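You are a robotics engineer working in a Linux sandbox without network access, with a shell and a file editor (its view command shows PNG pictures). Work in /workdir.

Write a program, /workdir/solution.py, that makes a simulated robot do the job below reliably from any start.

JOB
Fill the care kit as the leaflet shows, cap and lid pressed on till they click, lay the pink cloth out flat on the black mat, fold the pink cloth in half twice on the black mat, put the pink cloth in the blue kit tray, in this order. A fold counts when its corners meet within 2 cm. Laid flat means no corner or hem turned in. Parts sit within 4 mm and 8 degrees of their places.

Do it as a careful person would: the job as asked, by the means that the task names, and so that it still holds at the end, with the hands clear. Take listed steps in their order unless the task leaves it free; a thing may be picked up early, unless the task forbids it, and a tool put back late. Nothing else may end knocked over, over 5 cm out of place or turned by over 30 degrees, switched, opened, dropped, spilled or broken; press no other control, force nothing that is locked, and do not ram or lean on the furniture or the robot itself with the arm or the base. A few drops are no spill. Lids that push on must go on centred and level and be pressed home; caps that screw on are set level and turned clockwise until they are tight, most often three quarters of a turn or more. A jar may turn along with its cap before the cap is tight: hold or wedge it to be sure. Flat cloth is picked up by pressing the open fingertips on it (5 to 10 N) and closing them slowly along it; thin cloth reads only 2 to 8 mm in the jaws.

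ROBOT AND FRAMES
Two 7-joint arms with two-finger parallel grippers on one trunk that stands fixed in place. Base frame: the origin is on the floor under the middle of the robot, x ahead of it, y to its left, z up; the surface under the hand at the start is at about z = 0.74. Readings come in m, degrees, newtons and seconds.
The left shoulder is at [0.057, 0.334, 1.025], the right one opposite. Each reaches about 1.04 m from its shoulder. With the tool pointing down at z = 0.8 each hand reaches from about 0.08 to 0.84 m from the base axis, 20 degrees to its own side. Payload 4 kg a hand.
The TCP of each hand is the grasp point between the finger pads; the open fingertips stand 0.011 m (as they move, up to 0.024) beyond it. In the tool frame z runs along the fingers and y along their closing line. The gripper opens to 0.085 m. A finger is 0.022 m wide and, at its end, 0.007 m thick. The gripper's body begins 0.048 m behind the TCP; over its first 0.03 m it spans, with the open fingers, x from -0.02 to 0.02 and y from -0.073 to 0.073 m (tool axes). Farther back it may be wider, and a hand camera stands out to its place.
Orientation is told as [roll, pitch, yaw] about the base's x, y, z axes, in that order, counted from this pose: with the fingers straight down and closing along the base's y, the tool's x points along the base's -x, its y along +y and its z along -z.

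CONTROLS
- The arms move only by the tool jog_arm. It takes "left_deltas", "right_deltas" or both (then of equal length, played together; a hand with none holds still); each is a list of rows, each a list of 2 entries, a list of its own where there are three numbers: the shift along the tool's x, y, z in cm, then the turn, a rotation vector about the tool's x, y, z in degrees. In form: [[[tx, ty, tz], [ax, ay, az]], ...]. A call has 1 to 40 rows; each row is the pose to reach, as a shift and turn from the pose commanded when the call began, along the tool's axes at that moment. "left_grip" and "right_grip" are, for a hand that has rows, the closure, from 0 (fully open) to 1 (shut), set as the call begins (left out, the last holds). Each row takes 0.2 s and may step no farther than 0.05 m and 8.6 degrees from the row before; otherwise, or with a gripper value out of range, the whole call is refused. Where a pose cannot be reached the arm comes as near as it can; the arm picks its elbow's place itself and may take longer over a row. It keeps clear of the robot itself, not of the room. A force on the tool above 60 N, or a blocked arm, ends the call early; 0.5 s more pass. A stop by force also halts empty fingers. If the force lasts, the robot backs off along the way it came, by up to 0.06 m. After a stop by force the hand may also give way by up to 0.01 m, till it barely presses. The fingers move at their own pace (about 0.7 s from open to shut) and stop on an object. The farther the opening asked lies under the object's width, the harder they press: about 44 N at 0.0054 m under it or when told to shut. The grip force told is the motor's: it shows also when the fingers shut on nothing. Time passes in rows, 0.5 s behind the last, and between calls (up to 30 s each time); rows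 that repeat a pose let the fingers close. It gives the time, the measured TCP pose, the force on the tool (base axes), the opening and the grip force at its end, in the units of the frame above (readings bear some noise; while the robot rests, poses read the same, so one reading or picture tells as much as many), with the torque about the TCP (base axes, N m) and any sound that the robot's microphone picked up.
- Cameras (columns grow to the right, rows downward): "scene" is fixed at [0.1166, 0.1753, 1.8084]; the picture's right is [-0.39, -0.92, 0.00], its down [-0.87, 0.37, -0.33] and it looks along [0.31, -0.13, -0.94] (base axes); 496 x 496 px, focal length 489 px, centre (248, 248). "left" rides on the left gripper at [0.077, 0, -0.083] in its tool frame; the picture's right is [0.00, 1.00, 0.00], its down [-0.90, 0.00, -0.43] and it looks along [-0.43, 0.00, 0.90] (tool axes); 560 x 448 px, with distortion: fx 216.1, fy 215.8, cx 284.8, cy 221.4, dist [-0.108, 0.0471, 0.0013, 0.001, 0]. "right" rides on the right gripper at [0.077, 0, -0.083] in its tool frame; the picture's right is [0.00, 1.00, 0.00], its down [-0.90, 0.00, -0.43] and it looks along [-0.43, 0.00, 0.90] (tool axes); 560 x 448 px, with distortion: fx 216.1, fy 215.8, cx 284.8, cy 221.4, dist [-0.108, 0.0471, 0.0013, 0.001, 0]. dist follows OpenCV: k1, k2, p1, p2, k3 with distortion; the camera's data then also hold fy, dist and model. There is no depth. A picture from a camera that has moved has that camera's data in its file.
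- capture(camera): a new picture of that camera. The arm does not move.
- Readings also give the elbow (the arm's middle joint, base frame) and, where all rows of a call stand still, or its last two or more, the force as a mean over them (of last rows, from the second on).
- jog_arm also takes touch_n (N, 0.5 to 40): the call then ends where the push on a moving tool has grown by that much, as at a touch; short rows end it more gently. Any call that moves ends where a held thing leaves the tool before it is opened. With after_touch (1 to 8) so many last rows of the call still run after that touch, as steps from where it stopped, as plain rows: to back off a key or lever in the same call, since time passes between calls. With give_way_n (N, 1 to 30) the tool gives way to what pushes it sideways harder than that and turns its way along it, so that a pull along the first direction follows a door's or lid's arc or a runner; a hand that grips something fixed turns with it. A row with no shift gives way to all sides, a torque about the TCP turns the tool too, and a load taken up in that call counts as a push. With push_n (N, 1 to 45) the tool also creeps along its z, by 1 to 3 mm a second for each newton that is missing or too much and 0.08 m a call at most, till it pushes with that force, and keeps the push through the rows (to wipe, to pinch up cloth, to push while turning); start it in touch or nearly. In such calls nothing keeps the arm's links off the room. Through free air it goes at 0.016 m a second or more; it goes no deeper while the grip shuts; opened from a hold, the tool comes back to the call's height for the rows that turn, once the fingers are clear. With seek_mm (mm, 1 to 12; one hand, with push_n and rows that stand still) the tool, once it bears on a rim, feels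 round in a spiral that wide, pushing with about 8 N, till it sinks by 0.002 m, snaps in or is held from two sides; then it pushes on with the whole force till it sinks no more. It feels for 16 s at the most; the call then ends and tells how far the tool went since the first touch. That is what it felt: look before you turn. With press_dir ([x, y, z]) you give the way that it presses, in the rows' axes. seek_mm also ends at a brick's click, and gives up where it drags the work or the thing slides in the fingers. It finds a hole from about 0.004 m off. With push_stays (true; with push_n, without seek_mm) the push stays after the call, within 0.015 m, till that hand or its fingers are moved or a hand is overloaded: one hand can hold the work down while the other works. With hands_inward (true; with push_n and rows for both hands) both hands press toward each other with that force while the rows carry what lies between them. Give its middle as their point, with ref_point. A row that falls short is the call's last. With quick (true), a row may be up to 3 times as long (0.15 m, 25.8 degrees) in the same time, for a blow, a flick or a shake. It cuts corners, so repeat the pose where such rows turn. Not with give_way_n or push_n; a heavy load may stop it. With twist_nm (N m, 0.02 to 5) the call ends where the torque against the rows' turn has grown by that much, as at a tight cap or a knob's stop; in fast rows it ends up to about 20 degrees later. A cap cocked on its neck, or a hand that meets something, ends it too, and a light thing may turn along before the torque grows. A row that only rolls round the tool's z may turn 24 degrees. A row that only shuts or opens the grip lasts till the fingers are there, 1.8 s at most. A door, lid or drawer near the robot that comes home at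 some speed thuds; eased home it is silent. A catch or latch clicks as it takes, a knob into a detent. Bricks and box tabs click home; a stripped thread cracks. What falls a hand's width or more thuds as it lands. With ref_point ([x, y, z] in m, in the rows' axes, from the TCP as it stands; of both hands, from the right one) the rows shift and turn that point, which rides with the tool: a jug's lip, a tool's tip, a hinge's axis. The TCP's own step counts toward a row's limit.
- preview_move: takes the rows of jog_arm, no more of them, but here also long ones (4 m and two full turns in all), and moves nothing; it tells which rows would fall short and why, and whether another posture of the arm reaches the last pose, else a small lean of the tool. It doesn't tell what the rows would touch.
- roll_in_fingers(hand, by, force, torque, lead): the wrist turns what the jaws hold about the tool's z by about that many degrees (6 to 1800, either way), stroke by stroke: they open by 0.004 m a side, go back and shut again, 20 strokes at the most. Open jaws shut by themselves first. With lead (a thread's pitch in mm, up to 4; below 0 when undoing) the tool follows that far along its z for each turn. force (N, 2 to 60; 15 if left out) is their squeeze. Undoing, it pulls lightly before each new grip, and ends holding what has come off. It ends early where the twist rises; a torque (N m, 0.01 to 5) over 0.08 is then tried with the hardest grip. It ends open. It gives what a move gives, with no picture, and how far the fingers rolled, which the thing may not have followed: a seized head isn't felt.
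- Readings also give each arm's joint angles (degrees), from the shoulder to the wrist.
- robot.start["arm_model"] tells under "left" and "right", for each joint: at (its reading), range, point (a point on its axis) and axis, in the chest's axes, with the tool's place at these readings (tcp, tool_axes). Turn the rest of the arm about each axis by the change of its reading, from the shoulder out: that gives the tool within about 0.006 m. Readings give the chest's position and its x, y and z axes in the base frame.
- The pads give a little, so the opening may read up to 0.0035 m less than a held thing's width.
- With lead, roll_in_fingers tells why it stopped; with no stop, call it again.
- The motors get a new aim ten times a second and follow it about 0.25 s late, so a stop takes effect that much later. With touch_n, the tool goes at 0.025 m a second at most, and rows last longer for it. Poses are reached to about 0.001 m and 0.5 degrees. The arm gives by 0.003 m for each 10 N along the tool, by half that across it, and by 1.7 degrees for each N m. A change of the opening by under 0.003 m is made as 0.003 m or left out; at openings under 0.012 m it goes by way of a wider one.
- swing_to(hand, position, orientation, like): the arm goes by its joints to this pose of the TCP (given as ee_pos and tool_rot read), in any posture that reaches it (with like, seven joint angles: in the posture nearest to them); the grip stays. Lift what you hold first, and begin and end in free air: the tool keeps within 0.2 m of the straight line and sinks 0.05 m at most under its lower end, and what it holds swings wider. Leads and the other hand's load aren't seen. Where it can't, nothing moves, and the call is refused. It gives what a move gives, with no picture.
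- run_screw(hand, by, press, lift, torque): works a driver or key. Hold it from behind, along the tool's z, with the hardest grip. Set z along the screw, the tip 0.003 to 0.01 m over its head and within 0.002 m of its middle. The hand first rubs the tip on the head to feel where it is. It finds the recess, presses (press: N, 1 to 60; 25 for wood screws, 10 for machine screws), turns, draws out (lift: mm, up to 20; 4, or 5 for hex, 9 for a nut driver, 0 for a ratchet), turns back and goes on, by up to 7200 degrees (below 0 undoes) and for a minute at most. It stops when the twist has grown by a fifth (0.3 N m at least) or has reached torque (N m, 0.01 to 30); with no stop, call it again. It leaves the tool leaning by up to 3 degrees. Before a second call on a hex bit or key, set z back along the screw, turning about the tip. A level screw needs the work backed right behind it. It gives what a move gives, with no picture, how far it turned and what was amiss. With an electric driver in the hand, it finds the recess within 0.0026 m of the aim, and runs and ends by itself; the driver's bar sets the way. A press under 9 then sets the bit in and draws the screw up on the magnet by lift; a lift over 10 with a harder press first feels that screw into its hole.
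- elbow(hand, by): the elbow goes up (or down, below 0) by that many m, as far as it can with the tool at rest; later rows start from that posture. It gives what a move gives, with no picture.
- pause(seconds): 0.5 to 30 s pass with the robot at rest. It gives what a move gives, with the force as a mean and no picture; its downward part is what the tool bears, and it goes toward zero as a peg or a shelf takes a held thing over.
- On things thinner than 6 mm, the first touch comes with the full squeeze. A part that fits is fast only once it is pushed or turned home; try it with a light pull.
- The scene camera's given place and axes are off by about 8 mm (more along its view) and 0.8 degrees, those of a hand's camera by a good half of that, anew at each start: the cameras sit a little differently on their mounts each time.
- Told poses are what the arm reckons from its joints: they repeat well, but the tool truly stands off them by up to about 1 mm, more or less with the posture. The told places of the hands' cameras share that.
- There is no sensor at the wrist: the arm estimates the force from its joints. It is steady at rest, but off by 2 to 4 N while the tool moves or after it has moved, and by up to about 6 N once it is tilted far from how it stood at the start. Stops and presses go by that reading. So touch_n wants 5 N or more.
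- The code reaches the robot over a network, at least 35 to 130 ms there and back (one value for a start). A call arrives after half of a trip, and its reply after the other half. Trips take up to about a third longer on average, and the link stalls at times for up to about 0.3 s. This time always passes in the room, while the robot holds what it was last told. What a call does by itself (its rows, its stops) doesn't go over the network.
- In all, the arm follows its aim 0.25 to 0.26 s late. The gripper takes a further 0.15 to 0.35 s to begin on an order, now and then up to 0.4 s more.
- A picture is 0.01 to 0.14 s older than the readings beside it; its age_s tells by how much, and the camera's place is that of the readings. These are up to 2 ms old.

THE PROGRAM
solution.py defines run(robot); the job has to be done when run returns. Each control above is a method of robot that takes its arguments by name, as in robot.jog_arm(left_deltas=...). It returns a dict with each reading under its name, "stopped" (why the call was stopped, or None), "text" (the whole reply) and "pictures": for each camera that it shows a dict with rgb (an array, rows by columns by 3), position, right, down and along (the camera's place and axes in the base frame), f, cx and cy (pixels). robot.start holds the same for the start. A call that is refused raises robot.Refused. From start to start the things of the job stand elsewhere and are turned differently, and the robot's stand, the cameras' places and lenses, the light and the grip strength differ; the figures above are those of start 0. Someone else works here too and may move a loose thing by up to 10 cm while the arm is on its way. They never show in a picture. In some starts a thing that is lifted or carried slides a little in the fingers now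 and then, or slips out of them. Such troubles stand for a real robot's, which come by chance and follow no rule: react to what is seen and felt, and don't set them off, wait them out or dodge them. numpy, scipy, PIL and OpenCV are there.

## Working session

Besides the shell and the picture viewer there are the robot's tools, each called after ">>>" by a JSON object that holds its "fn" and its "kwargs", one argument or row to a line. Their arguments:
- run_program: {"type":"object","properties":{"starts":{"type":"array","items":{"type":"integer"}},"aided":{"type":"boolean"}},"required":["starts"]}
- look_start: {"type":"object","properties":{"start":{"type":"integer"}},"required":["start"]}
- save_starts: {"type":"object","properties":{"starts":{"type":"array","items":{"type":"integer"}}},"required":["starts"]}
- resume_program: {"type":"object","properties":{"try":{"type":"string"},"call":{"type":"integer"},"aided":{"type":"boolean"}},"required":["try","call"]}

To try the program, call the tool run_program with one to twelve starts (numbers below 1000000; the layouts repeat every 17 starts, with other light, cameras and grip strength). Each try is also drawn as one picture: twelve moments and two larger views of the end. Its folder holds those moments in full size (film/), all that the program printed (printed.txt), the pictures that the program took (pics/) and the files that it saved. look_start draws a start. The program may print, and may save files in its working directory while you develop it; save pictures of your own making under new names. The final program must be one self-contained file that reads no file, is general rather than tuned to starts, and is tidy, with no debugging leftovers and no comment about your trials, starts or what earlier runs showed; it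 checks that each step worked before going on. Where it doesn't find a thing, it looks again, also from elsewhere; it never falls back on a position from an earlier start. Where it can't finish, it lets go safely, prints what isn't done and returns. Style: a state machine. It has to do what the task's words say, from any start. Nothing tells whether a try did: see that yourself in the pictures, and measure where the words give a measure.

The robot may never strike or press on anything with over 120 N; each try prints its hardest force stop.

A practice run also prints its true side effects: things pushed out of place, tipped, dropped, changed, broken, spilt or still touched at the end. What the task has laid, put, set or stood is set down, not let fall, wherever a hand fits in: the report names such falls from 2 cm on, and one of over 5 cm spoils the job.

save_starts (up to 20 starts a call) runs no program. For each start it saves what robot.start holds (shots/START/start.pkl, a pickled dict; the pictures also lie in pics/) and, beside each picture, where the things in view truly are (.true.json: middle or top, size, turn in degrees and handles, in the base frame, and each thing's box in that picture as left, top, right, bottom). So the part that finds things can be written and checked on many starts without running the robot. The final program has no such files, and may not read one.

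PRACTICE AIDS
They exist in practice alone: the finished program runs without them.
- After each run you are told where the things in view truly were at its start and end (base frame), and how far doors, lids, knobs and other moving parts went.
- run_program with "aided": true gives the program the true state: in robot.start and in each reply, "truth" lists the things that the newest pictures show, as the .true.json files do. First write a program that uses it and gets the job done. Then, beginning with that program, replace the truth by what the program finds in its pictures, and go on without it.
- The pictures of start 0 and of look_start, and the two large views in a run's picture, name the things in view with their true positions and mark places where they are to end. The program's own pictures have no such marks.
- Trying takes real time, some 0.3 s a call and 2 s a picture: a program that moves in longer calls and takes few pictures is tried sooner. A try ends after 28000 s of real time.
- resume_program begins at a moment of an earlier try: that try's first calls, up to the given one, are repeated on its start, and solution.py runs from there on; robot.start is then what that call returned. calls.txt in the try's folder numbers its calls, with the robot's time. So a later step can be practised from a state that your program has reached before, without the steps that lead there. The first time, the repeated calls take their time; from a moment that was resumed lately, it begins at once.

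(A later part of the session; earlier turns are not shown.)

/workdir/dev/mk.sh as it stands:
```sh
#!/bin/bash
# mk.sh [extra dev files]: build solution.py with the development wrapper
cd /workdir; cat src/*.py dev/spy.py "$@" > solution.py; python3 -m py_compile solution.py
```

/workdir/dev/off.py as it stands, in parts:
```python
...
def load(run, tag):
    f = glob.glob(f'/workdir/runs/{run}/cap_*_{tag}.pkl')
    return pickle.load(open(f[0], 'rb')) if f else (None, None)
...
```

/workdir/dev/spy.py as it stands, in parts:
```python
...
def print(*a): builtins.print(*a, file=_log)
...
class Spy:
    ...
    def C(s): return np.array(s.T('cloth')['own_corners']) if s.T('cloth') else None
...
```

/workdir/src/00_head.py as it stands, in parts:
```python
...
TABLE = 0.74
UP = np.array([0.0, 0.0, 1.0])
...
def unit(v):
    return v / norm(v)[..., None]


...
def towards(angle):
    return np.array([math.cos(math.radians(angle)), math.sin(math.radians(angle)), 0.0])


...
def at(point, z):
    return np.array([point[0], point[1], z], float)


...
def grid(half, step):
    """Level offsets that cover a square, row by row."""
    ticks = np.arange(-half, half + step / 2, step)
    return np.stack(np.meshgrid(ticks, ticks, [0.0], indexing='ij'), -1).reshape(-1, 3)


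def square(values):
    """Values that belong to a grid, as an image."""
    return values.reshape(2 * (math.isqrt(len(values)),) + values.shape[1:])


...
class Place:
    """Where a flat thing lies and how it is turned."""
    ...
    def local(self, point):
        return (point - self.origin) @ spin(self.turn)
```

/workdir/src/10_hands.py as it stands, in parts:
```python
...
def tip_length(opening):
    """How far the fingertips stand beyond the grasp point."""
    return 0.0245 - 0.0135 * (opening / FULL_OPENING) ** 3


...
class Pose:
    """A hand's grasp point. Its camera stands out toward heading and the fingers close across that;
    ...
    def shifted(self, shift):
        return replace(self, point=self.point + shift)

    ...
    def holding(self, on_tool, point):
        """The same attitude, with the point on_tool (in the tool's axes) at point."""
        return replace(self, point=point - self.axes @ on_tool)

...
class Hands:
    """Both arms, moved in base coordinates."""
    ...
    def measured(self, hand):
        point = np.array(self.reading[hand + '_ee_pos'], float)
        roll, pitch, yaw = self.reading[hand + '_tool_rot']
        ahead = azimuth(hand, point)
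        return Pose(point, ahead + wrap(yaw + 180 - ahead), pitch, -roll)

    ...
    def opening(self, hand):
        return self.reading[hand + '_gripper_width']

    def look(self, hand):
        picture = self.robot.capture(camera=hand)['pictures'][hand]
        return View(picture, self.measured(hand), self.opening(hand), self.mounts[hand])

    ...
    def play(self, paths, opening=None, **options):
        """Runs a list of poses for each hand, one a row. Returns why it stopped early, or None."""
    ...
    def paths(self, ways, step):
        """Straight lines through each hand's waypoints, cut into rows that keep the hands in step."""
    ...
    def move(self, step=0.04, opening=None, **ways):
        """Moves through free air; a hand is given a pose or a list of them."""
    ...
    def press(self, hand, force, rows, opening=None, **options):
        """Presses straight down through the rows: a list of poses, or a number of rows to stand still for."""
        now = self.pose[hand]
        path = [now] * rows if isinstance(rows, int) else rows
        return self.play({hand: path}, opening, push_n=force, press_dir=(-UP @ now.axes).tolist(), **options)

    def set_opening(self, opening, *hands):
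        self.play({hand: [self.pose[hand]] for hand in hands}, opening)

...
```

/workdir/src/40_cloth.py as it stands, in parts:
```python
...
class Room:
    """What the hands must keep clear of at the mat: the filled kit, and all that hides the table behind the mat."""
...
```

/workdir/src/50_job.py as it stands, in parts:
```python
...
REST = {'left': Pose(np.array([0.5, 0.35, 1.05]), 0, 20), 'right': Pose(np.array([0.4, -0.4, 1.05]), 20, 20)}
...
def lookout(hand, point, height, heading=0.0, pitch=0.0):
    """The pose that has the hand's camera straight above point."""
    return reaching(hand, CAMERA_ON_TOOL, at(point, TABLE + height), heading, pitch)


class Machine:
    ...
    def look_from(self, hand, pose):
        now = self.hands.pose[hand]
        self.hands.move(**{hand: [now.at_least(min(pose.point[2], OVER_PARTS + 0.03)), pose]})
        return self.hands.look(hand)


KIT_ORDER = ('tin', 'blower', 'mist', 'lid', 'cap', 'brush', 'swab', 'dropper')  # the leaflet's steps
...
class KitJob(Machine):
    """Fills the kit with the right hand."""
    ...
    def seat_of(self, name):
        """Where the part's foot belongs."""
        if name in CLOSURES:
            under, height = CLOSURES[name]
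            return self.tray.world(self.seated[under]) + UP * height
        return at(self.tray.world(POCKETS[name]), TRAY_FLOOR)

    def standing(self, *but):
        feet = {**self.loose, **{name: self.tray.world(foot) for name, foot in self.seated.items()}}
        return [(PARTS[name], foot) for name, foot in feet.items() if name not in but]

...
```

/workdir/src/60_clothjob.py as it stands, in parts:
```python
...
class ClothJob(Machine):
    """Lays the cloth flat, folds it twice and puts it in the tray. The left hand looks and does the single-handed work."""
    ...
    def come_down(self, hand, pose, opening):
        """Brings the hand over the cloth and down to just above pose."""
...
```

```bash
cd /workdir; cat dev/base5.py dev/base8.py dev/exp5.py dev/exp8.py dev/exp9.py dev/exp10.py | cut -c1-220
```

```text
SIDE = 0.30
def tipof(q): return q.p + q.R[:, 2] * 0.024
def wrist_ok(b, h, q, lo=0.28, hi=0.712):
    return lo < np.linalg.norm(q.p - q.R[:, 2] * 0.31 - b.chain[h].shoulder) < hi
LEANS = sorted(((p, r) for p in range(-60, 61, 3) for r in range(-60, 61, 3)), key=lambda a: math.hypot(*a))
def reach(b, h, tip, yaw, pitch=0, roll=0):
    for p, r in LEANS:
        q = tip_pose(tip, yaw, pitch + p, roll + r)
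        if wrist_ok(b, h, q): return q
    return tip_pose(tip, yaw, pitch, roll)

def plan_pinch(b, h, xy, along, turn=0, slack=25):
    """-> cost, yaw, pitch; turn: what the hand has to turn by afterwards"""
    az = b.az(h, xy); best = None
    for side in (0, 180):
        y0 = az + 180 + wrap(along + side - az - 180)
        for dy in range(-slack, slack + 1, 5):
            off = max(abs(y0 + dy - az - 180), abs(y0 + dy + turn - az - 180))
            if off > 140: continue
            for p in range(-24, 46, 3):
                c = abs(dy) / 8 + (abs(p) / 25) ** 2 + off / 100
                if best and c >= best[0]: continue
                if all(wrist_ok(b, h, tip_pose(P3(xy, TZ + dz), y0 + dy, p)) for dz in (0, 0.05)): best = (c, y0 + dy, p)
    return best

def pinch(b, h, xy, yaw, pitch, w=0.04, push=7):
    q = tip_pose(P3(xy, TZ + 0.011 * abs(math.sin(math.radians(pitch)))), yaw, pitch)
    b.move(h, [reach(b, h, P3(xy, TZ + 0.16), yaw, pitch), q.by([0, 0, 0.05]), q.by([0, 0, 0.006])], grip=clo(w))
    b.move(h, q.by([0, 0, -0.012]), step=0.004, touch_n=5)
    d = (q.R.T @ [0, 0, -1.0]).tolist()
    b.play({h: [b.cmd[h]] * 2}, push_n=push, press_dir=d)
    b.play({h: [b.cmd[h]] * 6}, {h: 1.0}, push_n=push, press_dir=d); print('  shut', h, b.brief(h))
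    b.move(h, q.by([0, 0, 0.015]), grip=1.0, step=0.01); print('  lift', h, b.brief(h))
    C = b.cloth('lift'); t = tipof(b.meas(h)); k = np.argmin(np.linalg.norm(C - t, axis=1))
    print('  HELD', h, k, np.round(((C[k] - t) @ rot(0, 0, yaw)) * [1, 1, -1] * 1000), b.last[h + '_gripper_width'], b.last[h + '_gripper_force'])
    return b.last[h + '_gripper_width'] > 0.0002

PARK = Pose([0.4, -0.4, 1.05], 200, 20)
def unpinch(b, hands, w=0.05):
    Q = {h: b.cmd[h] for h in hands}
    b.play({h: [Q[h]] * 4 for h in hands}, {h: clo(w) for h in hands})
    b.go(**{h: [Q[h].by([0, 0, 0.04]), reach(b, h, tipof(Q[h]) + [0, 0, 0.2], Q[h].a[2], Q[h].a[1])] for h in hands})
    if 'right' in hands: b.move('right', PARK)

def ground(b, h, xy, yaw, pitch, z=0.0):
    for p in sorted(range(-45, 46, 3), key=lambda p: abs(p - pitch)):
        q = tip_pose(P3(xy, TZ + z + 0.011 * abs(math.sin(math.radians(p)))), yaw, p)
        if wrist_ok(b, h, q): return q
    return reach(b, h, P3(xy, TZ + z + 0.008), yaw, pitch)

def lay2(b, M, n, yaws):
    """n=+1: hands end at the far side"""
    L, R = b.cmd['left'], b.cmd['right']
    d = np.clip(np.linalg.norm(tipof(L) - tipof(R)), 0.2, 0.23)
    yc = -0.02
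    def pair(x, z, d):
        f = (lambda h, s: reach(b, h, P3(M + [x, yc + s * d / 2, 0], TZ + z), yaws[h])) if z > 0.03 else (lambda h, s: ground(b, h, M + [x, yc + s * d / 2, 0], yaws[h], 0, z))
        return dict(left=f('left', 1), right=f('right', -1))
    x0, x1 = (-0.22, 0.10) if n > 0 else (0.15, -0.15)
    top = pair(x0, 0.33, d)
    b.go(left=[L.by([0, 0, 0.04]), top['left']], right=[R.by([0, 0, 0.04]), top['right']], step=0.035); b.cloth('up2')
    L = b.cmd['left']
    b.move('left', L.by([0, 0.31 - d, 0]), step=0.005, touch_n=5); print(b.brief('left'), b.notes()); print(b.brief('right')); b.cloth('taut')
    d = np.linalg.norm(tipof(b.cmd['left']) - tipof(b.cmd['right'])); print('  taut at', d)
    d -= 0.006
    b.cap('scene')
    W = [pair(x0, 0.33, d), pair(x0, 0.28, d), pair(x0 + n * 0.15, 0.14, d), pair(x1 - n * 0.03, 0.025, d), pair(x1, 0.003, d)]
    b.go(**{h: [w[h] for w in W] for h in HANDS}, step=0.025); b.cloth('down2')
    unpinch(b, HANDS)

def hold(v, j, depth, inset=0.016):
    u = v['u'][j]; n = np.array([-u[1], u[0]]) * (1 if j == 0 else -1)
    return v['p'] + u * inset + n * depth, ang(n)


def slide(b, h, a, c, force=3, yaw=180):
    qa = ground(b, h, a, yaw, 0); qc = ground(b, h, c, yaw, qa.a[1])
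    b.move(h, [reach(b, h, P3(a, TZ + 0.06), yaw), qa.by([0, 0, 0.001])], grip=1)
    b.move(h, qc.by([0, 0, 0.001]), step=0.008, push_n=force, press_dir=(qa.R.T @ [0, 0, -1.0]).tolist())
    b.move(h, reach(b, h, P3(c, TZ + 0.06), yaw))
def ext(w): return 0.0245 - 0.0135 * (w / 0.085) ** 3
def pinch(b, h, xy, yaw, pitch, w=0.06, push=7, steps=1):
    low = 0.011 * abs(math.sin(math.radians(pitch)))
    q = tip_pose(P3(xy, TZ + low), yaw, pitch)
    b.move(h, [reach(b, h, P3(xy, TZ + 0.12), yaw, pitch), q.by([0, 0, 0.03]), tip_pose(P3(xy, TZ + low + 0.001), yaw, pitch, beyond=ext(w))], grip=clo(w))
    d = (q.R.T @ [0, 0, -1.0]).tolist()
    b.play({h: [b.cmd[h]] * 3}, push_n=push, press_dir=d)
    for i in range(1, steps):
        b.play({h: [b.cmd[h]] * 1}, {h: clo(w + (0.008 - w) * i / steps)}, push_n=push, press_dir=d)
    b.play({h: [b.cmd[h]] * 5}, {h: 1.0}, push_n=push, press_dir=d)
    b.move(h, q.by([0, 0, 0.004]), grip=1.0, step=0.01)
    C = b.cloth('lift'); t = tipof(b.meas(h)); k = np.argmin(np.linalg.norm(C - t, axis=1))
    print('  HELD', h, k, np.round((C[k] - t) * 1000), b.last[h + '_gripper_width'], b.last[h + '_gripper_force'])
    return b.last[h + '_gripper_width'] > 0.0008
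def side(b, tag):
    b.move('left', [reach(b, 'left', P3([0.48, 0.28], 0.95), 110, 30), tip_pose([0.48, 0.29, 0.78], 90, 62)], grip=0)
    b.cap('left', tag)
    b.move('left', reach(b, 'left', P3([0.48, 0.28], 0.95), 110, 30))
def variant():
    f = '/workdir/dev/counter'; n = int(open(f).read()); open(f, 'w').write(str(n + 1)); return n
def gaps(C): return np.round([(C[0] - C[1]) * 1000, (C[3] - C[2]) * 1000]).tolist()


SIDE = 0.30
def tipof(q): return q.p + q.R[:, 2] * 0.024
def wrist_ok(b, h, q, lo=0.28, hi=0.712):
    return lo < np.linalg.norm(q.p - q.R[:, 2] * 0.31 - b.chain[h].shoulder) < hi
LEANS = sorted(((p, r) for p in range(-60, 61, 3) for r in range(-60, 61, 3)), key=lambda a: math.hypot(*a))
def reach(b, h, tip, yaw, pitch=0, roll=0):
    for p, r in LEANS:
        q = tip_pose(tip, yaw, pitch + p, roll + r)
        if wrist_ok(b, h, q): return q
    return tip_pose(tip, yaw, pitch, roll)

def plan_pinch(b, h, xy, along, turn=0, slack=25):
    """-> cost, yaw, pitch; turn: what the hand has to turn by afterwards"""
    az = b.az(h, xy); best = None
    for side in (0, 180):
        y0 = az + 180 + wrap(along + side - az - 180)
        for dy in range(-slack, slack + 1, 5):
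            off = max(abs(y0 + dy - az - 180), abs(y0 + dy + turn - az - 180))
            if off > 140: continue
            for p in range(-24, 46, 3):
                c = abs(dy) / 8 + (abs(p) / 25) ** 2 + off / 100
                if best and c >= best[0]: continue
                if all(wrist_ok(b, h, tip_pose(P3(xy, TZ + dz), y0 + dy, p)) for dz in (0, 0.05)): best = (c, y0 + dy, p)
    return best

def pinch(b, h, xy, yaw, pitch, w=0.04, push=7):
    q = tip_pose(P3(xy, TZ + 0.011 * abs(math.sin(math.radians(pitch)))), yaw, pitch)
    b.move(h, [reach(b, h, P3(xy, TZ + 0.16), yaw, pitch), q.by([0, 0, 0.05]), q.by([0, 0, 0.006])], grip=clo(w))
    b.move(h, q.by([0, 0, -0.012]), step=0.004, touch_n=5)
    d = (q.R.T @ [0, 0, -1.0]).tolist()
    b.play({h: [b.cmd[h]] * 2}, push_n=push, press_dir=d)
    b.play({h: [b.cmd[h]] * 6}, {h: 1.0}, push_n=push, press_dir=d); print('  shut', h, b.brief(h))
    b.move(h, q.by([0, 0, 0.015]), grip=1.0, step=0.01); print('  lift', h, b.brief(h))
    C = b.cloth('lift'); t = tipof(b.meas(h)); k = np.argmin(np.linalg.norm(C - t, axis=1))
    print('  HELD', h, k, np.round(((C[k] - t) @ rot(0, 0, yaw)) * [1, 1, -1] * 1000), b.last[h + '_gripper_width'], b.last[h + '_gripper_force'])
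    return b.last[h + '_gripper_width'] > 0.0002

PARK = Pose([0.4, -0.4, 1.05], 200, 20)
def unpinch(b, hands, w=0.05):
    Q = {h: b.cmd[h] for h in hands}
    b.play({h: [Q[h]] * 4 for h in hands}, {h: clo(w) for h in hands})
    b.go(**{h: [Q[h].by([0, 0, 0.04]), reach(b, h, tipof(Q[h]) + [0, 0, 0.2], Q[h].a[2], Q[h].a[1])] for h in hands})
    if 'right' in hands: b.move('right', PARK)

def ground(b, h, xy, yaw, pitch, z=0.0):
    for p in sorted(range(-45, 46, 3), key=lambda p: abs(p - pitch)):
        q = tip_pose(P3(xy, TZ + z + 0.011 * abs(math.sin(math.radians(p)))), yaw, p)
        if wrist_ok(b, h, q): return q
    return reach(b, h, P3(xy, TZ + z + 0.008), yaw, pitch)

def lay2(b, M, n, yaws):
    """n=+1: hands end at the far side"""
    L, R = b.cmd['left'], b.cmd['right']
    d = np.clip(np.linalg.norm(tipof(L) - tipof(R)), 0.2, 0.23)
    yc = -0.02
    def pair(x, z, d):
        f = (lambda h, s: reach(b, h, P3(M + [x, yc + s * d / 2, 0], TZ + z), yaws[h])) if z > 0.03 else (lambda h, s: ground(b, h, M + [x, yc + s * d / 2, 0], yaws[h], 0, z))
        return dict(left=f('left', 1), right=f('right', -1))
    x0, x1 = (-0.22, 0.10) if n > 0 else (0.15, -0.15)
    top = pair(x0, 0.33, d)
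    b.go(left=[L.by([0, 0, 0.04]), top['left']], right=[R.by([0, 0, 0.04]), top['right']], step=0.035); b.cloth('up2')
    L = b.cmd['left']
    b.move('left', L.by([0, 0.31 - d, 0]), step=0.005, touch_n=5); print(b.brief('left'), b.notes()); print(b.brief('right')); b.cloth('taut')
    d = np.linalg.norm(tipof(b.cmd['left']) - tipof(b.cmd['right'])); print('  taut at', d)
    d -= 0.006
    b.cap('scene')
    W = [pair(x0, 0.33, d), pair(x0, 0.28, d), pair(x0 + n * 0.15, 0.14, d), pair(x1 - n * 0.03, 0.025, d), pair(x1, 0.003, d)]
    b.go(**{h: [w[h] for w in W] for h in HANDS}, step=0.025); b.cloth('down2')
    unpinch(b, HANDS)

def hold(v, j, depth, inset=0.016):
    u = v['u'][j]; n = np.array([-u[1], u[0]]) * (1 if j == 0 else -1)
    return v['p'] + u * inset + n * depth, ang(n)

def flatten(b, M, rounds, depth, w):
    for k in range(rounds):
        P, V, C = look(b, M + [0.03 if k == 0 else 0, 0, 0], f'r{k}', 0.42, 8, 0.0, 0.27)
        area = cv2.contourArea(P.astype(np.float32)); cen = P.mean(0)
        for v in V:
            dd = np.linalg.norm(C[:, :2] - v['p'], axis=1); v['true'] = int(np.argmin(dd)) if dd.min() < 0.014 else None
        if area > 0.086: print('FLAT', k); return
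        tips = [v for v in V if v['angle'] < 120 and v['true'] is not None]
        pairs = []
        for a in tips:
            for c in tips:
                if (a['true'] - c['true']) % 2 == 0: continue
                arc = (c['i'] - a['i']) % len(P) * 0.001
                if arc > 0.36 or np.linalg.norm(a['p'] - c['p']) < 0.16: continue
                ha, hc = hold(a, 0, depth), hold(c, 1, depth)
                body = ang(c['p'] - a['p']) + 90
                for n in (1, -1):
                    goal = 180 if n > 0 else 0
                    if abs(wrap(goal - body)) > 110: continue
                    H = dict(left=hc, right=ha) if n > 0 else dict(left=ha, right=hc)
                    T = {h: wrap(goal - H[h][1]) for h in HANDS}
                    plan = {h: plan_pinch(b, h, *H[h], turn=T[h]) for h in HANDS}
                    if None in plan.values(): continue
                    cost = min(corner_cost(a), 6) + min(corner_cost(c), 6) + 0.5 * sum(p[0] for p in plan.values()) + (abs(wrap(goal - body)) / 60) ** 2
                    pairs.append((cost, n, H, T, plan, a['true'], c['true']))
        if pairs:
            cost, n, H, T, plan, i, j = min(pairs, key=lambda p: p[0])
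            print('TWO', cost, n, H, T, plan, i, j)
            ok = [pinch(b, h, H[h][0], *plan[h][1:], w=w) for h in HANDS]
            if all(ok): lay2(b, M, n, {h: plan[h][1] + T[h] for h in HANDS})
            else: print('MISSED', ok); unpinch(b, HANDS)
        else:
            v = min(V, key=lambda v: min(corner_cost(v), 6) + (v['true'] is None) * 3); drag(b, M, v, cen)
    look(b, M, 'last')

def drag(b, M, v, cen, goal=None):
    bis = unit(v['u'][0] + v['u'][1]); xy = v['p'] + bis * 0.03
    print('ONE', xy)
    _, yaw, pitch = plan_pinch(b, 'left', xy, ang(bis), slack=90)
    pinch(b, 'left', xy, yaw, pitch)
    q = b.cmd['left']
    if goal is None:
        out = unit(xy - cen); goal = M[:2] + out * 0.2
        b.move('left', [reach(b, 'left', P3(M[:2] - out * 0.12, TZ + 0.42), yaw), ground(b, 'left', goal, yaw, 0, 0.01)], step=0.03)
    else:
        b.move('left', ground(b, 'left', goal, yaw, 0, 0.015), step=0.025)
    b.cloth('dragged')
    b.move('left', ground(b, 'left', goal, yaw, 0, 0.003))
    unpinch(b, ['left'])

def run(robot):
    b = Bot(robot)
    C = b.cloth()
    M = np.array(b.truth('black mat')['top']); m = np.array(b.truth('pink cloth')['centre'])
    b.swing('left', Pose([0.5, 0.35, 1.05], 180, 20))
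    b.swing('right', PARK)
    P, V, C = look(b, m, 'heap', 0.33, 30, 0.08, 0.2)
    v = min(V, key=lambda v: np.linalg.norm(v['p'] - C[3][:2]))
    if np.linalg.norm(v['p'] - C[3][:2]) > 0.008: v = dict(p=C[3][:2], u=(dirv(0)[:2], dirv(90)[:2]))
    drag(b, M, v, m[:2], goal=M[:2] + [-0.19, -0.12])
    depth, w = (0.03, 0.04) if int(M[1] * 100) % 10 == 8 else (0.02, 0.05)
    print('variant', depth, w)
    flatten(b, M, 3, depth, w)
def pinch2(b, h, xy, n, w, push=7, steps=5, shift=0.5, roll=0):
    yaw = 180 + (ang(n) + 180) % 180 - 90
    q = tip_pose(P3(xy, TZ), yaw, 0, roll)
    b.move(h, [reach(b, h, P3(xy, TZ + 0.05), yaw, 0), tip_pose(P3(xy, TZ + 0.002), yaw, 0, roll, beyond=ext(w))], grip=clo(w))
    d = (q.R.T @ [0, 0, -1.0]).tolist()
    b.play({h: [b.cmd[h]] * 3}, push_n=push, press_dir=d)
    dw = (w - 0.008) / steps
    for i in range(1, steps):
        b.play({h: [b.cmd[h].at(P3(xy + n * dw * i * shift, b.cmd[h].p[2]))]}, {h: clo(w - dw * i)}, push_n=push, press_dir=d)
        C = np.array(b.truth('pink cloth')['own_corners']); b.trace.append((round((C[b.lo] - b.c0)[:2] @ n * 1000), round((C[b.lo][2] - TZ) * 1000)))
    xy = xy + n * w * shift
    b.play({h: [b.cmd[h].at(P3(xy, b.cmd[h].p[2]))] * 5}, {h: 1.0}, push_n=push, press_dir=d)
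    return tip_pose(P3(xy, TZ), yaw, 0)

def test(b, end, a, w, e, **kw):
    h = 'left'; C = b.cloth(); lo, hi, far = (1, 0, 2) if end == 'R' else (2, 3, 1)
    n = unit(C[far] - C[lo])[:2]; u = np.array([-n[1], n[0]]) * (1 if end == 'R' else -1)
    b.lo = lo; b.c0 = C[lo]; b.trace = []
    strip = (C[hi] - C[lo])[:2] @ n
    xy = C[lo][:2] + u * a + n * (e + w / 2)
    q = pinch2(b, h, xy, n, w, **kw)
    b.move(h, q.by(P3(n * 0.015, 0.05)), step=0.015, grip=1.0)
    C = b.cloth(); t = tipof(b.meas(h)); b.cap(h, 'held')
    rel = lambda p: np.round([(p - t)[:2] @ u * 1000, (p - t)[:2] @ n * 1000, (p - t)[2] * 1000])
    msg = f"TEST {end} strip={strip*1000:.0f} w={w} e={e} {kw} -> w={b.last[h+'_gripper_width']} gf={b.last[h+'_gripper_force']} bottom={rel(C[lo])} top={rel(C[hi])}"
    b.move(h, q.by([0, 0, 0.006]), step=0.015)
    b.play({h: [b.cmd[h]] * 2}, {h: clo(0.03)})
    b.move(h, b.cmd[h].by([0, 0, 0.06]))
    print(msg, 'a', a, b.trace)

VAR = [[('R', 0.016, dict(w=0.04, e=-0.004, steps=8)), ('R', 0.05, dict(w=0.07, e=0.008, steps=10))],
       [('R', 0.05, dict(w=0.07, e=-0.004, steps=10))],
       [('R', 0.016, dict(w=0.06, e=0.008, steps=8, shift=0))],
       [('R', 0.016, dict(w=0.04, e=0.008, steps=8, push=3, shift=0.5))]]
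def run(robot):
    b = Bot(robot); T = VAR[variant()]
    b.cap('scene')
    for end, a, kw in T: test(b, end, a, **kw)

PARTS = ['silver polish tin','red dust blower','blue mist bottle','purple tin lid','orange pump cap','yellow port brush','green swab tube','brown dropper bottle']
def run(robot):
    b = Bot(robot)
    T = {t['name']: t for t in robot.start['truth']}
    b.swing('left', Pose([0.5, 0.35, 1.05], 180, 20)); b.swing('right', PARK)
    b.move('right', b.view('right', [0.48, -0.28], 0.45, 180, 10), grip=0); b.cap('right', 'over')
    T.update({t['name']: t for t in b.last['truth']})
    tr = np.array(T['blue kit tray']['centre']); blk = tr[:2] - [0.097, 0]
    for i, (off, hgt, yaw, pitch) in enumerate([((0.0, 0), 0.30, 180, 0), ((0.03, 0), 0.23, 180, 0), ((0, -0.03), 0.23, 270, 0), ((0, 0.03), 0.23, 90, 0)]):
        b.move('right', b.view('right', blk + off, hgt, yaw, pitch)); b.cap('right', f'cal{i}')
    b.move('right', b.view('right', [tr[0] - 0.03, tr[1] - 0.24], 0.33, 180, 0)); b.cap('right', 'parts')
    T.update({t['name']: t for t in b.last['truth']})
    for n in PARTS:
        if n not in T: continue
        p = np.array(T[n]['centre'])
        if p[0] > tr[0] + 0.16: continue
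        q = reach(b, 'right', P3(p, 0.85), 180)
        b.move('right', q); b.cap('right', n.split()[-1] if 'mist' not in n and 'drop' not in n else n.split()[1])
    b.move('right', Pose([0.42, -0.12, 0.95], 180, 0))
    b.move('left', [Pose([0.42, 0.25, 1.0], 90, 40), Pose([0.42, 0.14, 0.96], 90, 65)])
    b.cap('left', 'grip85')
    b.move('right', Pose([0.42, -0.12, 0.95], 270, 0)); b.cap('left', 'gripb85')
    b.play({'right': [b.cmd['right']] * 4}, {'right': clo(0.06)}); b.cap('left', 'gripb60')
    b.play({'right': [b.cmd['right']] * 4}, {'right': clo(0.035)}); b.cap('left', 'gripb35')
    print(b.brief('right'))

def test(self):
    H = self.hands
    name = max(('tin', 'cap', 'lid'), key=lambda n: min([norm(self.loose[n] - f) for m, f in self.loose.items() if m != n] + [(np.abs(self.tray.local(self.loose[n])[:2]) - TRAY_HALF).max() + 0.03]) - (self.loose[n][0] > 
    part = PARTS[name]; foot = self.loose[name]
    foot = self.measure(name, foot, Pose(foot))
    for hd in (0, 90, 0):
        pose = holding_pose(part, foot, hd, 0)
        H.move(right=[H.pose['right'].at_least(0.875), pose.at_least(0.875), pose], opening=part.width + 0.012)
        H.move(right=pose)
        H.set_opening(part.width - 0.008, 'right'); print('GRASP', hd, _r(H.measured('right').point - foot)[:2]); H.set_opening(part.width + 0.012, 'right')
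        print('ERR after grasp', _r(self.measure(name, foot, Pose(foot)) - foot))
    for hd, hang in ((0, 0.025), (0, 0.125), (60, 0.025), (120, 0.025), (120, 0.125), (0, 0.025), (-60, 0.025), (-120, 0.025), (-120, 0.125), (0, 0.025)):
        v = self.look_down_on(foot, Pose(foot, hd), hang); e1 = centre_of_rings(v, foot + UP * part.rim_height, part.rim_radius) - foot
        H.move(right=H.pose['right']); v = H.look('right'); e2 = centre_of_rings(v, foot + UP * part.rim_height, part.rim_radius) - foot
        print('ERR', hd, hang, _r(e1[:2]), _r(e2[:2]), H.reading['right_joint angles'])
    print('ERR truth', _err(name, foot))
Job.pick = test
```

```bash
cd /workdir; grep -H "TEST" runs/0[12]*/log.txt runs/0[12]*/printed.txt 2>/dev/null | cut -c6-230; python3 - <<'E'
import pickle,glob
f=sorted(glob.glob('/workdir/runs/033_start4/cap_*.pkl'))[-1]
c=pickle.load(open(f,'rb'))
for t in c[-1]:
    if 'cloth' in t['name'] or 'mat' in t['name']: print(t)
E
```

```text
012_start16/log.txt:TEST c0 z0=1 w=0.04 e=0.005 F=7 pitch=0 zt=-0.3 f0=3.2 -> w=0.0 gf=26.7 tip=[-16. -20. -27.] top=-11 after [-1.  2.  1.]
012_start16/log.txt:TEST c1 z0=8 w=0.04 e=0.005 F=7 pitch=0 zt=-0.6 f0=7.9 -> w=0.0 gf=25.6 tip=[-16. -29. -20.] top=-9 after [ 2. -3.  6.]
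012_start16/log.txt:TEST c2 z0=2 w=0.04 e=0.005 F=7 pitch=0 zt=-0.5 f0=3.0 -> w=0.0024 gf=4.9 tip=[-18.  -0.  -0.] top=16 after [-3. 13.  1.]
012_start16/log.txt:TEST c3 z0=4 w=0.04 e=0.005 F=7 pitch=0 zt=-0.2 f0=7.2 -> w=0.0018 gf=31.9 tip=[  9. -10. -17.] top=7 after [15. 15.  1.]
012_start16/log.txt:TEST c0 z0=1 w=0.02 e=-0.005 F=7 pitch=0 zt=1.2 f0=8.2 -> w=0.0 gf=23.7 tip=[-14. -10. -26.] top=-4 after [0. 4. 1.]
012_start16/log.txt:TEST c1 z0=5 w=0.02 e=-0.005 F=7 pitch=0 zt=1.1 f0=7.0 -> w=0.0 gf=25.6 tip=[-17.  -7. -20.] top=-2 after [1. 3. 7.]
012_start16/log.txt:TEST c2 z0=1 w=0.02 e=-0.005 F=7 pitch=0 zt=1.1 f0=6.8 -> w=0.0021 gf=32.2 tip=[-14.  -0.  -1.] top=15 after [-1. -6.  3.]
012_start16/log.txt:TEST c3 z0=1 w=0.02 e=-0.005 F=7 pitch=0 zt=1.2 f0=7.5 -> w=0.0 gf=25.8 tip=[-13.  -6. -26.] top=-9 after [-1. -3.  1.]
012_start16/log.txt:TEST c0 z0=1 w=0.03 e=-0.01 F=7 pitch=0 zt=0.6 f0=7.4 -> w=0.0 gf=24.9 tip=[-16.  -9. -26.] top=-9 after [-0. 10.  1.]
012_start16/log.txt:TEST c1 z0=8 w=0.03 e=-0.01 F=7 pitch=0 zt=0.3 f0=6.6 -> w=0.0018 gf=31.5 tip=[-14.   0.  11.] top=11 after [-5.  1.  8.]
012_start16/log.txt:TEST c2 z0=2 w=0.03 e=-0.01 F=7 pitch=0 zt=0.4 f0=6.0 -> w=0.0021 gf=31.4 tip=[-12.  -0.  -0.] top=16 after [ 1. -7.  4.]
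012_start16/log.txt:TEST c3 z0=1 w=0.03 e=-0.01 F=7 pitch=0 zt=0.6 f0=6.1 -> w=0.0018 gf=31.5 tip=[-7.  0.  7.] top=15 after [-5.  1.  1.]
012_start16/log.txt:TEST c0 z0=1 w=0.025 e=0.003 F=7 pitch=0 zt=0.9 f0=5.9 -> w=0.0003 gf=0.0 tip=[-17. -17. -26.] top=-9 after [-2.  2.  1.]
012_start16/log.txt:TEST c1 z0=8 w=0.025 e=0.003 F=7 pitch=0 zt=0.8 f0=6.4 -> w=0.0 gf=23.1 tip=[-16. -19. -20.] top=-8 after [ 0. -5.  5.]
012_start16/log.txt:TEST c2 z0=2 w=0.025 e=0.003 F=7 pitch=0 zt=0.8 f0=7.4 -> w=0.0021 gf=31.5 tip=[-13.  -0.  -1.] top=13 after [-7.  7.  1.]
012_start16/log.txt:TEST c3 z0=1 w=0.025 e=0.003 F=7 pitch=0 zt=1.0 f0=7.7 -> w=0.0 gf=0.0 tip=[-18. -19. -27.] top=-13 after [-10.   2.   1.]
012_start16/log.txt:TEST c0 z0=1 w=0.04 e=-0.01 F=7 pitch=0 zt=-0.8 f0=7.5 -> w=0.0 gf=23.9 tip=[-15. -11. -25.] top=-10 after [-1. 18.  1.]
012_start16/log.txt:TEST c1 z0=5 w=0.04 e=-0.01 F=7 pitch=0 zt=1.8 f0=5.0 -> w=0.0018 gf=31.6 tip=[-8.  0. 19.] top=19 after [ 1. 18. 13.]
012_start16/log.txt:TEST c2 z0=1 w=0.04 e=-0.01 F=7 pitch=0 zt=-0.6 f0=7.5 -> w=0.0021 gf=31.4 tip=[-14.  -0.  -1.] top=16 after [-5.  6.  1.]
012_start16/log.txt:TEST c3 z0=1 w=0.04 e=-0.01 F=7 pitch=0 zt=-0.5 f0=6.3 -> w=0.0018 gf=32.1 tip=[-12.   0.   1.] top=3 after [-7. -4.  4.]
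012_start16/log.txt:TEST c0 z0=1 w=0.015 e=0.003 F=7 pitch=0 zt=1.3 f0=6.0 -> w=0.0 gf=25.3 tip=[-17. -11. -27.] top=-12 after [-1.  5.  1.]
012_start16/log.txt:TEST c1 z0=12 w=0.015 e=0.003 F=7 pitch=0 zt=1.3 f0=6.3 -> w=0.0 gf=16.5 tip=[-15. -14. -17.] top=-11 after [-2.  1. 10.]
012_start16/log.txt:TEST c2 z0=1 w=0.015 e=0.003 F=7 pitch=0 zt=1.2 f0=6.4 -> w=0.0 gf=17.7 tip=[-16. -17. -27.] top=-18 after [ -0. -15.   1.]
012_start16/log.txt:TEST c3 z0=4 w=0.015 e=0.003 F=7 pitch=0 zt=1.5 f0=6.5 -> w=0.0003 gf=0.0 tip=[-14. -11. -25.] top=-17 after [-3. -1.  2.]
012_start16/log.txt:TEST c0 z0=1 w=0.06 e=-0.03 F=7 pitch=0 zt=-3.4 f0=1.8 -> w=0.0 gf=25.5 tip=[-15. -12. -26.] top=-17 after [  1. -12.   1.]
012_start16/log.txt:TEST c1 z0=10 w=0.06 e=-0.03 F=7 pitch=0 zt=1.7 f0=4.4 -> w=0.0018 gf=31.7 tip=[-14.  -0.  10.] top=10 after [ -1. -13.  15.]
012_start16/log.txt:TEST c2 z0=1 w=0.06 e=-0.03 F=7 pitch=0 zt=-4.4 f0=6.5 -> w=0.0 gf=23.7 tip=[-12. -15. -25.] top=-11 after [-0. -2.  1.]
012_start16/log.txt:TEST c3 z0=1 w=0.06 e=-0.03 F=7 pitch=0 zt=-2.8 f0=1.6 -> w=0.0 gf=25.8 tip=[-10.  -8. -25.] top=-12 after [ 5. -8.  2.]
013_start16/log.txt:TEST c0 in=0.015 w=0.06 e=0.005 F=7 st=1 pitch=0 zt=-4.4 f=7.3,7.0 -> w=0.0021 gf=31.6 tip=[-15. -15.  -1.] top=17 after [ 0. -3.  1.]
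013_start16/log.txt:TEST c0 in=0.05 w=0.06 e=0.005 F=7 st=1 pitch=0 zt=-4.2 f=7.2,6.9 -> w=0.0056 gf=3.4 tip=[-36. -32.  10.] top=18 after [-3. -3.  1.]
013_start16/log.txt:TEST c3 in=0.06 w=0.06 e=0.005 F=7 st=1 pitch=0 zt=-4.1 f=4.2,7.2 -> w=0.0028 gf=7.8 tip=[-38. -29.  11.] top=32 after [15. -8.  1.]
013_start16/log.txt:TEST c0 in=0.015 w=0.084 e=0.005 F=7 st=1 pitch=0 zt=-11.7 f=6.8,7.1 -> w=0.0032 gf=5.1 tip=[-19.  -2.  -1.] top=24 after [-3. 23.  2.]
013_start16/log.txt:TEST c0 in=0.07 w=0.084 e=0.005 F=7 st=1 pitch=0 zt=-11.5 f=8.7,6.3 -> w=0.0038 gf=5.4 tip=[-79. -65.  -0.] top=36 after [-14. -26.   1.]
013_start16/log.txt:TEST c3 in=0.08499999999999999 w=0.084 e=0.005 F=7 st=1 pitch=0 zt=-12.8 f=5.9,13.4 -> w=0.0063 gf=14.4 tip=[-64. -60.   0.] top=35 after [ 22. -11.   1.]
013_start16/log.txt:TEST c0 in=0.015 w=0.04 e=0.005 F=15 st=1 pitch=0 zt=-0.6 f=14.5,15.2 -> w=0.0024 gf=7.1 tip=[-52. -21.   3.] top=32 after [-37. -12.   7.]
013_start16/log.txt:TEST c0 in=0.09 w=0.04 e=0.005 F=15 st=1 pitch=0 zt=-0.7 f=14.3,15.9 -> w=0.0 gf=19.9 tip=[-87. -39.  -0.] top=27 after [ 7. -7.  1.]
013_start16/log.txt:TEST c3 in=0.11 w=0.04 e=0.005 F=15 st=1 pitch=0 zt=-0.6 f=16.1,14.7 -> w=0.0035 gf=4.2 tip=[-115.  -33.   -0.] top=30 after [-1.  0.  1.]
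013_start16/log.txt:TEST c0 in=0.015 w=0.04 e=0.005 F=7 st=6 pitch=0 zt=-0.8 f=8.6,6.3 -> w=0.0021 gf=31.7 tip=[-21.  -0.  -1.] top=31 after [-5.  6.  1.]
013_start16/log.txt:TEST c0 in=0.11 w=0.04 e=0.005 F=7 st=6 pitch=0 zt=-0.2 f=7.2,8.3 -> w=0.0 gf=25.6 tip=[-111.  -27.   -0.] top=33 after [-1. -5.  1.]
013_start16/log.txt:TEST c3 in=0.135 w=0.04 e=0.005 F=7 st=6 pitch=0 zt=-1.0 f=7.6,5.8 -> w=0.0021 gf=32.3 tip=[-137.  -43.    0.] top=31 after [ 1. -2.  1.]
013_start16/log.txt:TEST c0 in=0.015 w=0.04 e=-0.01 F=7 st=6 pitch=0 zt=-1.6 f=7.2,8.4 -> w=0.0021 gf=32.1 tip=[-14.   0.   0.] top=34 after [ 1. 16.  1.]
013_start16/log.txt:TEST c0 in=0.13 w=0.04 e=-0.01 F=7 st=6 pitch=0 zt=0.2 f=6.9,6.7 -> w=0.0 gf=25.1 tip=[-133.    0.   -1.] top=37 after [-1. -3.  1.]
013_start16/log.txt:TEST c3 in=0.16 w=0.04 e=-0.01 F=7 st=6 pitch=0 zt=-1.0 f=7.5,5.8 -> w=0.0018 gf=31.7 tip=[-163.  -41.   -0.] top=36 after [0. 0. 1.]
013_start16/log.txt:TEST c0 in=0.015 w=0.04 e=0.005 F=7 st=1 pitch=20 zt=3.2 f=6.4,6.8 -> w=0.0 gf=1.8 tip=[-12.  -5.  -5.] top=23 after [ 3. -1.  1.]
013_start16/log.txt:TEST c0 in=0.15000000000000002 w=0.04 e=0.005 F=7 st=1 pitch=20 zt=2.2 f=7.0,6.2 -> w=0.0024 gf=31.7 tip=[-138.   -1.   -3.] top=25 after [ 9. -3.  1.]
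013_start16/log.txt:TEST c3 in=0.185 w=0.04 e=0.005 F=7 st=1 pitch=20 zt=2.8 f=5.5,8.0 -> w=0.0123 gf=29.5 tip=[-188.  -64.   -4.] top=22 after [ 1. -1.  1.]
013_start16/log.txt:TEST c0 in=0.015 w=0.04 e=0.005 F=4 st=1 pitch=0 zt=-0.1 f=3.9,1.1 -> w=0.0 gf=20.9 tip=[-9. -4. -1.] top=29 after [1. 4. 1.]
013_start16/log.txt:TEST c0 in=0.16999999999999998 w=0.04 e=0.005 F=4 st=1 pitch=0 zt=-0.5 f=3.5,3.9 -> w=0.0024 gf=4.9 tip=[-160.   22.   -0.] top=31 after [ 2. -0.  1.]
013_start16/log.txt:TEST c3 in=0.21000000000000002 w=0.04 e=0.005 F=4 st=1 pitch=0 zt=-0.5 f=4.3,3.7 -> w=0.0021 gf=11.5 tip=[-215.  -79.   -0.] top=42 after [1. 0. 1.]
013_start16/log.txt:TEST c0 in=0.015 w=0.04 e=0.005 F=7 st=1 pitch=0 zt=0.4 f=6.0,6.5 -> w=0.0 gf=26.0 tip=[ -6. -22.   0.] top=24 after [  9. -19.   1.]
013_start16/log.txt:TEST c0 in=0.19 w=0.04 e=0.005 F=7 st=1 pitch=0 zt=-0.4 f=6.5,6.9 -> w=0.0024 gf=4.0 tip=[-184.   20.   -0.] top=26 after [0. 0. 1.]
013_start16/log.txt:TEST c3 in=0.23500000000000001 w=0.04 e=0.005 F=7 st=1 pitch=0 zt=-0.5 f=7.2,7.6 -> w=0.0021 gf=32.1 tip=[-237.  -71.   -0.] top=26 after [ 4. -0.  1.]
020_start16/log.txt:TEST R strip=14 w=0.035 e=0.008 {} -> w=0.0024 gf=3.5 bottom=[-50. -59. -39.] top=[-48. -13.   4.]
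020_start16/log.txt:TEST L strip=4 w=0.04 e=-0.004 {} -> w=0.0049 gf=5.4 bottom=[-41. -17.   5.] top=[-51. -21.  18.]
020_start16/log.txt:TEST R strip=20 w=0.04 e=-0.004 {} -> w=0.0 gf=25.1 bottom=[-51. -53. -39.] top=[-39. -37. -24.]
020_start16/log.txt:TEST L strip=6 w=0.04 e=-0.004 {'push': 15} -> w=0.0035 gf=31.9 bottom=[-44. -18.   5.] top=[-59. -20.  16.]
021_start16/log.txt:TEST R strip=14 w=0.035 e=0.008 {'shift': 0} -> w=0.0021 gf=31.3 bottom=[-50. -40. -39.] top=[-48. -12.   3.]
021_start16/log.txt:TEST L strip=16 w=0.04 e=-0.004 {'push': 15} -> w=0.0021 gf=7.8 bottom=[-35. -48. -35.] top=[-65.   0.  17.]
021_start16/log.txt:TEST R strip=-0 w=0.035 e=0.008 {} -> w=0.0021 gf=32.2 bottom=[-48. -59. -41.] top=[-42. -22.   2.]
021_start16/log.txt:TEST L strip=17 w=0.06 e=0.004 {} -> w=0.0024 gf=7.5 bottom=[-38. -21.  15.] top=[-60. -30.  28.]
022_start16/log.txt:TEST R strip=14 w=0.04 e=-0.004 {'push': 12} -> w=0.0021 gf=32.1 bottom=[-52. -52. -34.] top=[-30.  12.  28.]
022_start16/log.txt:TEST L strip=6 w=0.045 e=0.003 {'push': 10} -> w=0.0018 gf=32.3 bottom=[-52. -63. -40.] top=[-18. -27.  18.]
022_start16/log.txt:TEST R strip=27 w=0.035 e=0.008 {} -> w=0.0021 gf=7.5 bottom=[-49. -59. -39.] top=[-48.  15.  15.]
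022_start16/log.txt:TEST L strip=21 w=0.04 e=-0.004 {'push': 12} -> w=0.0018 gf=31.7 bottom=[-39.  -8.  14.] top=[-53.  -3. -10.]
023_start16/log.txt:TEST R strip=14 w=0.04 e=-0.004 {'steps': 8} -> w=0.0 gf=25.3 bottom=[-14. -49. -41.] top=[-20. -33. -41.] a 0.016 [(0, 3), (3, 2), (5, 0), (3, 3), (3, 2), (3, 1), (4, 2)]
023_start16/log.txt:TEST R strip=13 w=0.07 e=0.008 {'steps': 10} -> w=0.0021 gf=31.8 bottom=[-48. -93. -39.] top=[-37.  -2.  34.] a 0.05 [(1, 9), (1, 10), (1, 10), (1, 10), (0, 9), (0, 9), (0, 9), (1, 8), (1, 8)]
024_start16/log.txt:TEST R strip=14 w=0.07 e=-0.004 {'steps': 10} -> w=0.0024 gf=31.7 bottom=[-37.   1.  19.] top=[-44.  -8.  22.] a 0.05 [(0, 5), (3, 6), (4, 5), (7, 11), (11, 12), (16, 12), (19, 11), (34, 8), (46, 14)]
025_start16/log.txt:TEST R strip=14 w=0.06 e=0.008 {'steps': 8, 'shift': 0} -> w=0.0032 gf=5.5 bottom=[-16. -14. -12.] top=[-10.  -1.  11.] a 0.016 [(4, 2), (7, 2), (11, 1), (12, 1), (13, 1), (14, 1), (18, 1)]
026_start16/log.txt:TEST R strip=14 w=0.04 e=0.008 {'steps': 8, 'push': 3, 'shift': 0.5} -> w=0.0024 gf=6.1 bottom=[-16. -62. -41.] top=[-19.  -1.  -1.] a 0.016 [(1, 3), (1, 3), (1, 3), (0, 3), (1, 10), (1, 10), (0, 3)]
{'name': 'pink cloth', 'centre': [0.459, 0.13, 0.744], 'corners': [[0.309, 0.112, 0.746], [0.571, -0.003, 0.741], [0.616, 0.227, 0.742], [0.356, 0.302, 0.741]], 'top_z': 0.763, 'own_corners': [[0.565, 0.018, 0.741], [0.616, 0.227, 0.742], [0.356, 0.302, 0.741], [0.386, 0.097, 0.742]], 'lies_open': 0.75}
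{'name': 'black mat', 'top': [0.432, 0.18, 0.74], 'size': [0.44, 0.39], 'yaw': -90.0}
```

```bash
cd /workdir; cat > dev/res.py <<'E'


# ---- set-up for resumed experiments (aided): truth for mat and tray, no obstacles
def setup(robot):
    robot.start = robot.pause(seconds=0.5)
    hands = Hands(robot); kit = KitJob(hands)
    kit.tray = Place(np.array([0.425, -0.26, TABLE]))
    for n in KIT_ORDER: kit.seated[n] = kit.tray.local(kit.seat_of(n))
    job = SPY.job = ClothJob(hands, kit.tray, kit.standing())
    job.mat = Place(np.array([0.432, 0.08, TABLE]))
    job.room = Room(job.mat, [], job.tray, job.standing)
    job.room.gaps = np.maximum(job.mat.origin[0] + 0.2 - square(job.mat.origin + grid(0.6, Room.STEP))[..., 0], 0)
    return job
def variant():
    f = '/workdir/dev/counter'; n = int(open(f).read()); open(f, 'w').write(str(n + 1)); return n
def shot(job, tag, hand='left'):
    v = job.hands.look(hand); cv2.imwrite(f'shot_{SPY.n:03d}_{tag}.png', v.rgb[..., ::-1]); return v
E
cat > dev/e11.py <<'E'

def pinch2(job, hem, inward, heading, w=0.04, e=-0.004, drop=0.0025, force=7, dw=0.006, shift=0.0):
    H = job.hands; spot = hem + inward * (e + w / 2); sign = np.sign(inward @ towards(heading + 90))
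    def pose(o): return Pose(spot, heading, 0, sign * min(12, math.degrees(math.atan2(drop, o + 0.007)))).holding([0, 0, tip_length(o)], spot + inward * (w - o) * shift + UP * drop / 2)
    job.come_down('left', pose(w).shifted(UP * 0.002), w)
    H.press('left', force, 4); zs = [round((H.measured('left').point - pose(w).point)[2] * 1000, 1)]
    for o in np.arange(w - dw, 0.011, -dw):
        q = pose(o); H.press('left', force, [replace(q, point=at(q.point, H.pose['left'].point[2]))], o); zs.append(round((H.measured('left').point - q.point)[2] * 1000, 1))
    H.press('left', force, 5, 0.0)
    return zs

def _run(robot):
    job = setup(robot); H = job.hands
    H.move(right=REST['right'])
    job.look_from('left', lookout('left', job.mat.origin, 0.42, pitch=8)); C = SPY.C(); print(C)
    a, b = C[1], C[2]; inward = np.cross(UP, unit(at(b - a, 0)))
    for t, kw in TESTS[variant()]:
        hem = at(a + (b - a) * t, TABLE)
        zs = pinch2(job, hem, inward, -90, **kw); q = H.pose['left']
        stop = H.play(H.paths({'left': q.shifted(UP * 0.03 + inward * 0.015)}, 0.01))
        shot(job, 'held'); print('TEST', t, kw, zs, stop, H.opening('left'), H.reading['left_gripper_force'])
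        H.play(H.paths({'left': q.shifted(UP * 0.006 - inward * 0.008)}, 0.01)); H.set_opening(0.03, 'left'); H.move(left=q.shifted(UP * 0.06))
    H.move(left=lookout('left', job.mat.origin, 0.3, pitch=8)); shot(job, 'end')
TESTS = [[(0.1, dict()), (0.9, dict(drop=0.004)), (0.5, dict(shift=0.5)), (0.3, dict(drop=0.004, shift=0.5, force=10)), (0.7, dict(w=0.05, drop=0.003, shift=0.5))]]
E
echo 0 > dev/counter; dev/mk.sh dev/res.py dev/e11.py
```

```text
(no output)
```

>>> {"fn": "resume_program", "kwargs": {
  "try": "015_start16",
  "call": 102,
  "aided": true
}}

```text
start 16: the program ran to its end; ended at 343 s after 73 calls; force stops 0; side effects: none; picture: runs/034_start16/film.png
truly, at the start (base frame, m): blue mist bottle middle [0.272, -0.573, 0.784], turned 11.0 degrees; red dust blower middle [0.515, -0.448, 0.784], turned 177.0 degrees; silver polish tin middle [0.275, -0.458, 0.755], turned -63.0 degrees; brown dropper bottle middle [0.399, -0.407, 0.774], turned 155.0 degrees; green swab tube middle [0.582, -0.399, 0.773], turned -68.0 degrees; yellow port brush middle [0.44, -0.506, 0.77], turned -65.0 degrees; orange pump cap middle [0.391, -0.458, 0.754], turned -70.0 degrees; purple tin lid middle [0.362, -0.528, 0.745], turned 7.0 degrees; pink cloth middle [0.716, 0.1, 0.761], its own corners [[0.788, 0.025, 0.748], [0.738, 0.111, 0.743], [0.696, 0.21, 0.741], [0.672, 0.021, 0.742]], 29% lying open; black mat top [0.432, 0.08, 0.74], turned -90.0 degrees; kit case top [0.472, -0.26, 0.744], turned -90.0 degrees; blue kit tray middle [0.425, -0.26, 0.752], turned -90.0 degrees; pocketed middle frame middle [0.447, -0.675, 0.756], turned -90.0 degrees; care kit leaflet middle [0.731, -0.249, 0.873], turned -84.0 degrees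; wide parts rest middle [0.447, -0.725, 0.746], turned -90.0 degrees
truly, at the end (base frame, m): blue mist bottle middle [0.272, -0.573, 0.784], turned 11.0 degrees; red dust blower middle [0.515, -0.448, 0.784], turned 177.0 degrees; silver polish tin middle [0.275, -0.458, 0.755], turned -63.0 degrees; brown dropper bottle middle [0.399, -0.407, 0.774], turned 155.0 degrees; green swab tube middle [0.582, -0.399, 0.773], turned -68.0 degrees; yellow port brush middle [0.44, -0.506, 0.77], turned -65.0 degrees; orange pump cap middle [0.391, -0.458, 0.754], turned -70.0 degrees; purple tin lid middle [0.362, -0.528, 0.745], turned 7.0 degrees; pink cloth middle [0.485, 0.064, 0.745], its own corners [[0.564, -0.046, 0.742], [0.562, -0.05, 0.741], [0.549, 0.167, 0.741], [0.548, 0.196, 0.745]], 45% lying open; black mat top [0.432, 0.08, 0.74], turned -90.0 degrees; kit case top [0.472, -0.26, 0.744], turned -90.0 degrees; blue kit tray middle [0.425, -0.26, 0.752], turned -90.0 degrees; pocketed middle frame middle [0.447, -0.675, 0.756], turned -90.0 degrees; care kit leaflet middle [0.731, -0.249, 0.873], turned -84.0 degrees; wide parts rest middle [0.447, -0.725, 0.746], turned -90.0 degrees
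[ WARN:0@71.807] global loadsave.cpp:1063 imwrite_ Unsupported depth image for selected encoder is fallbacked to CV_8U.
{}
```

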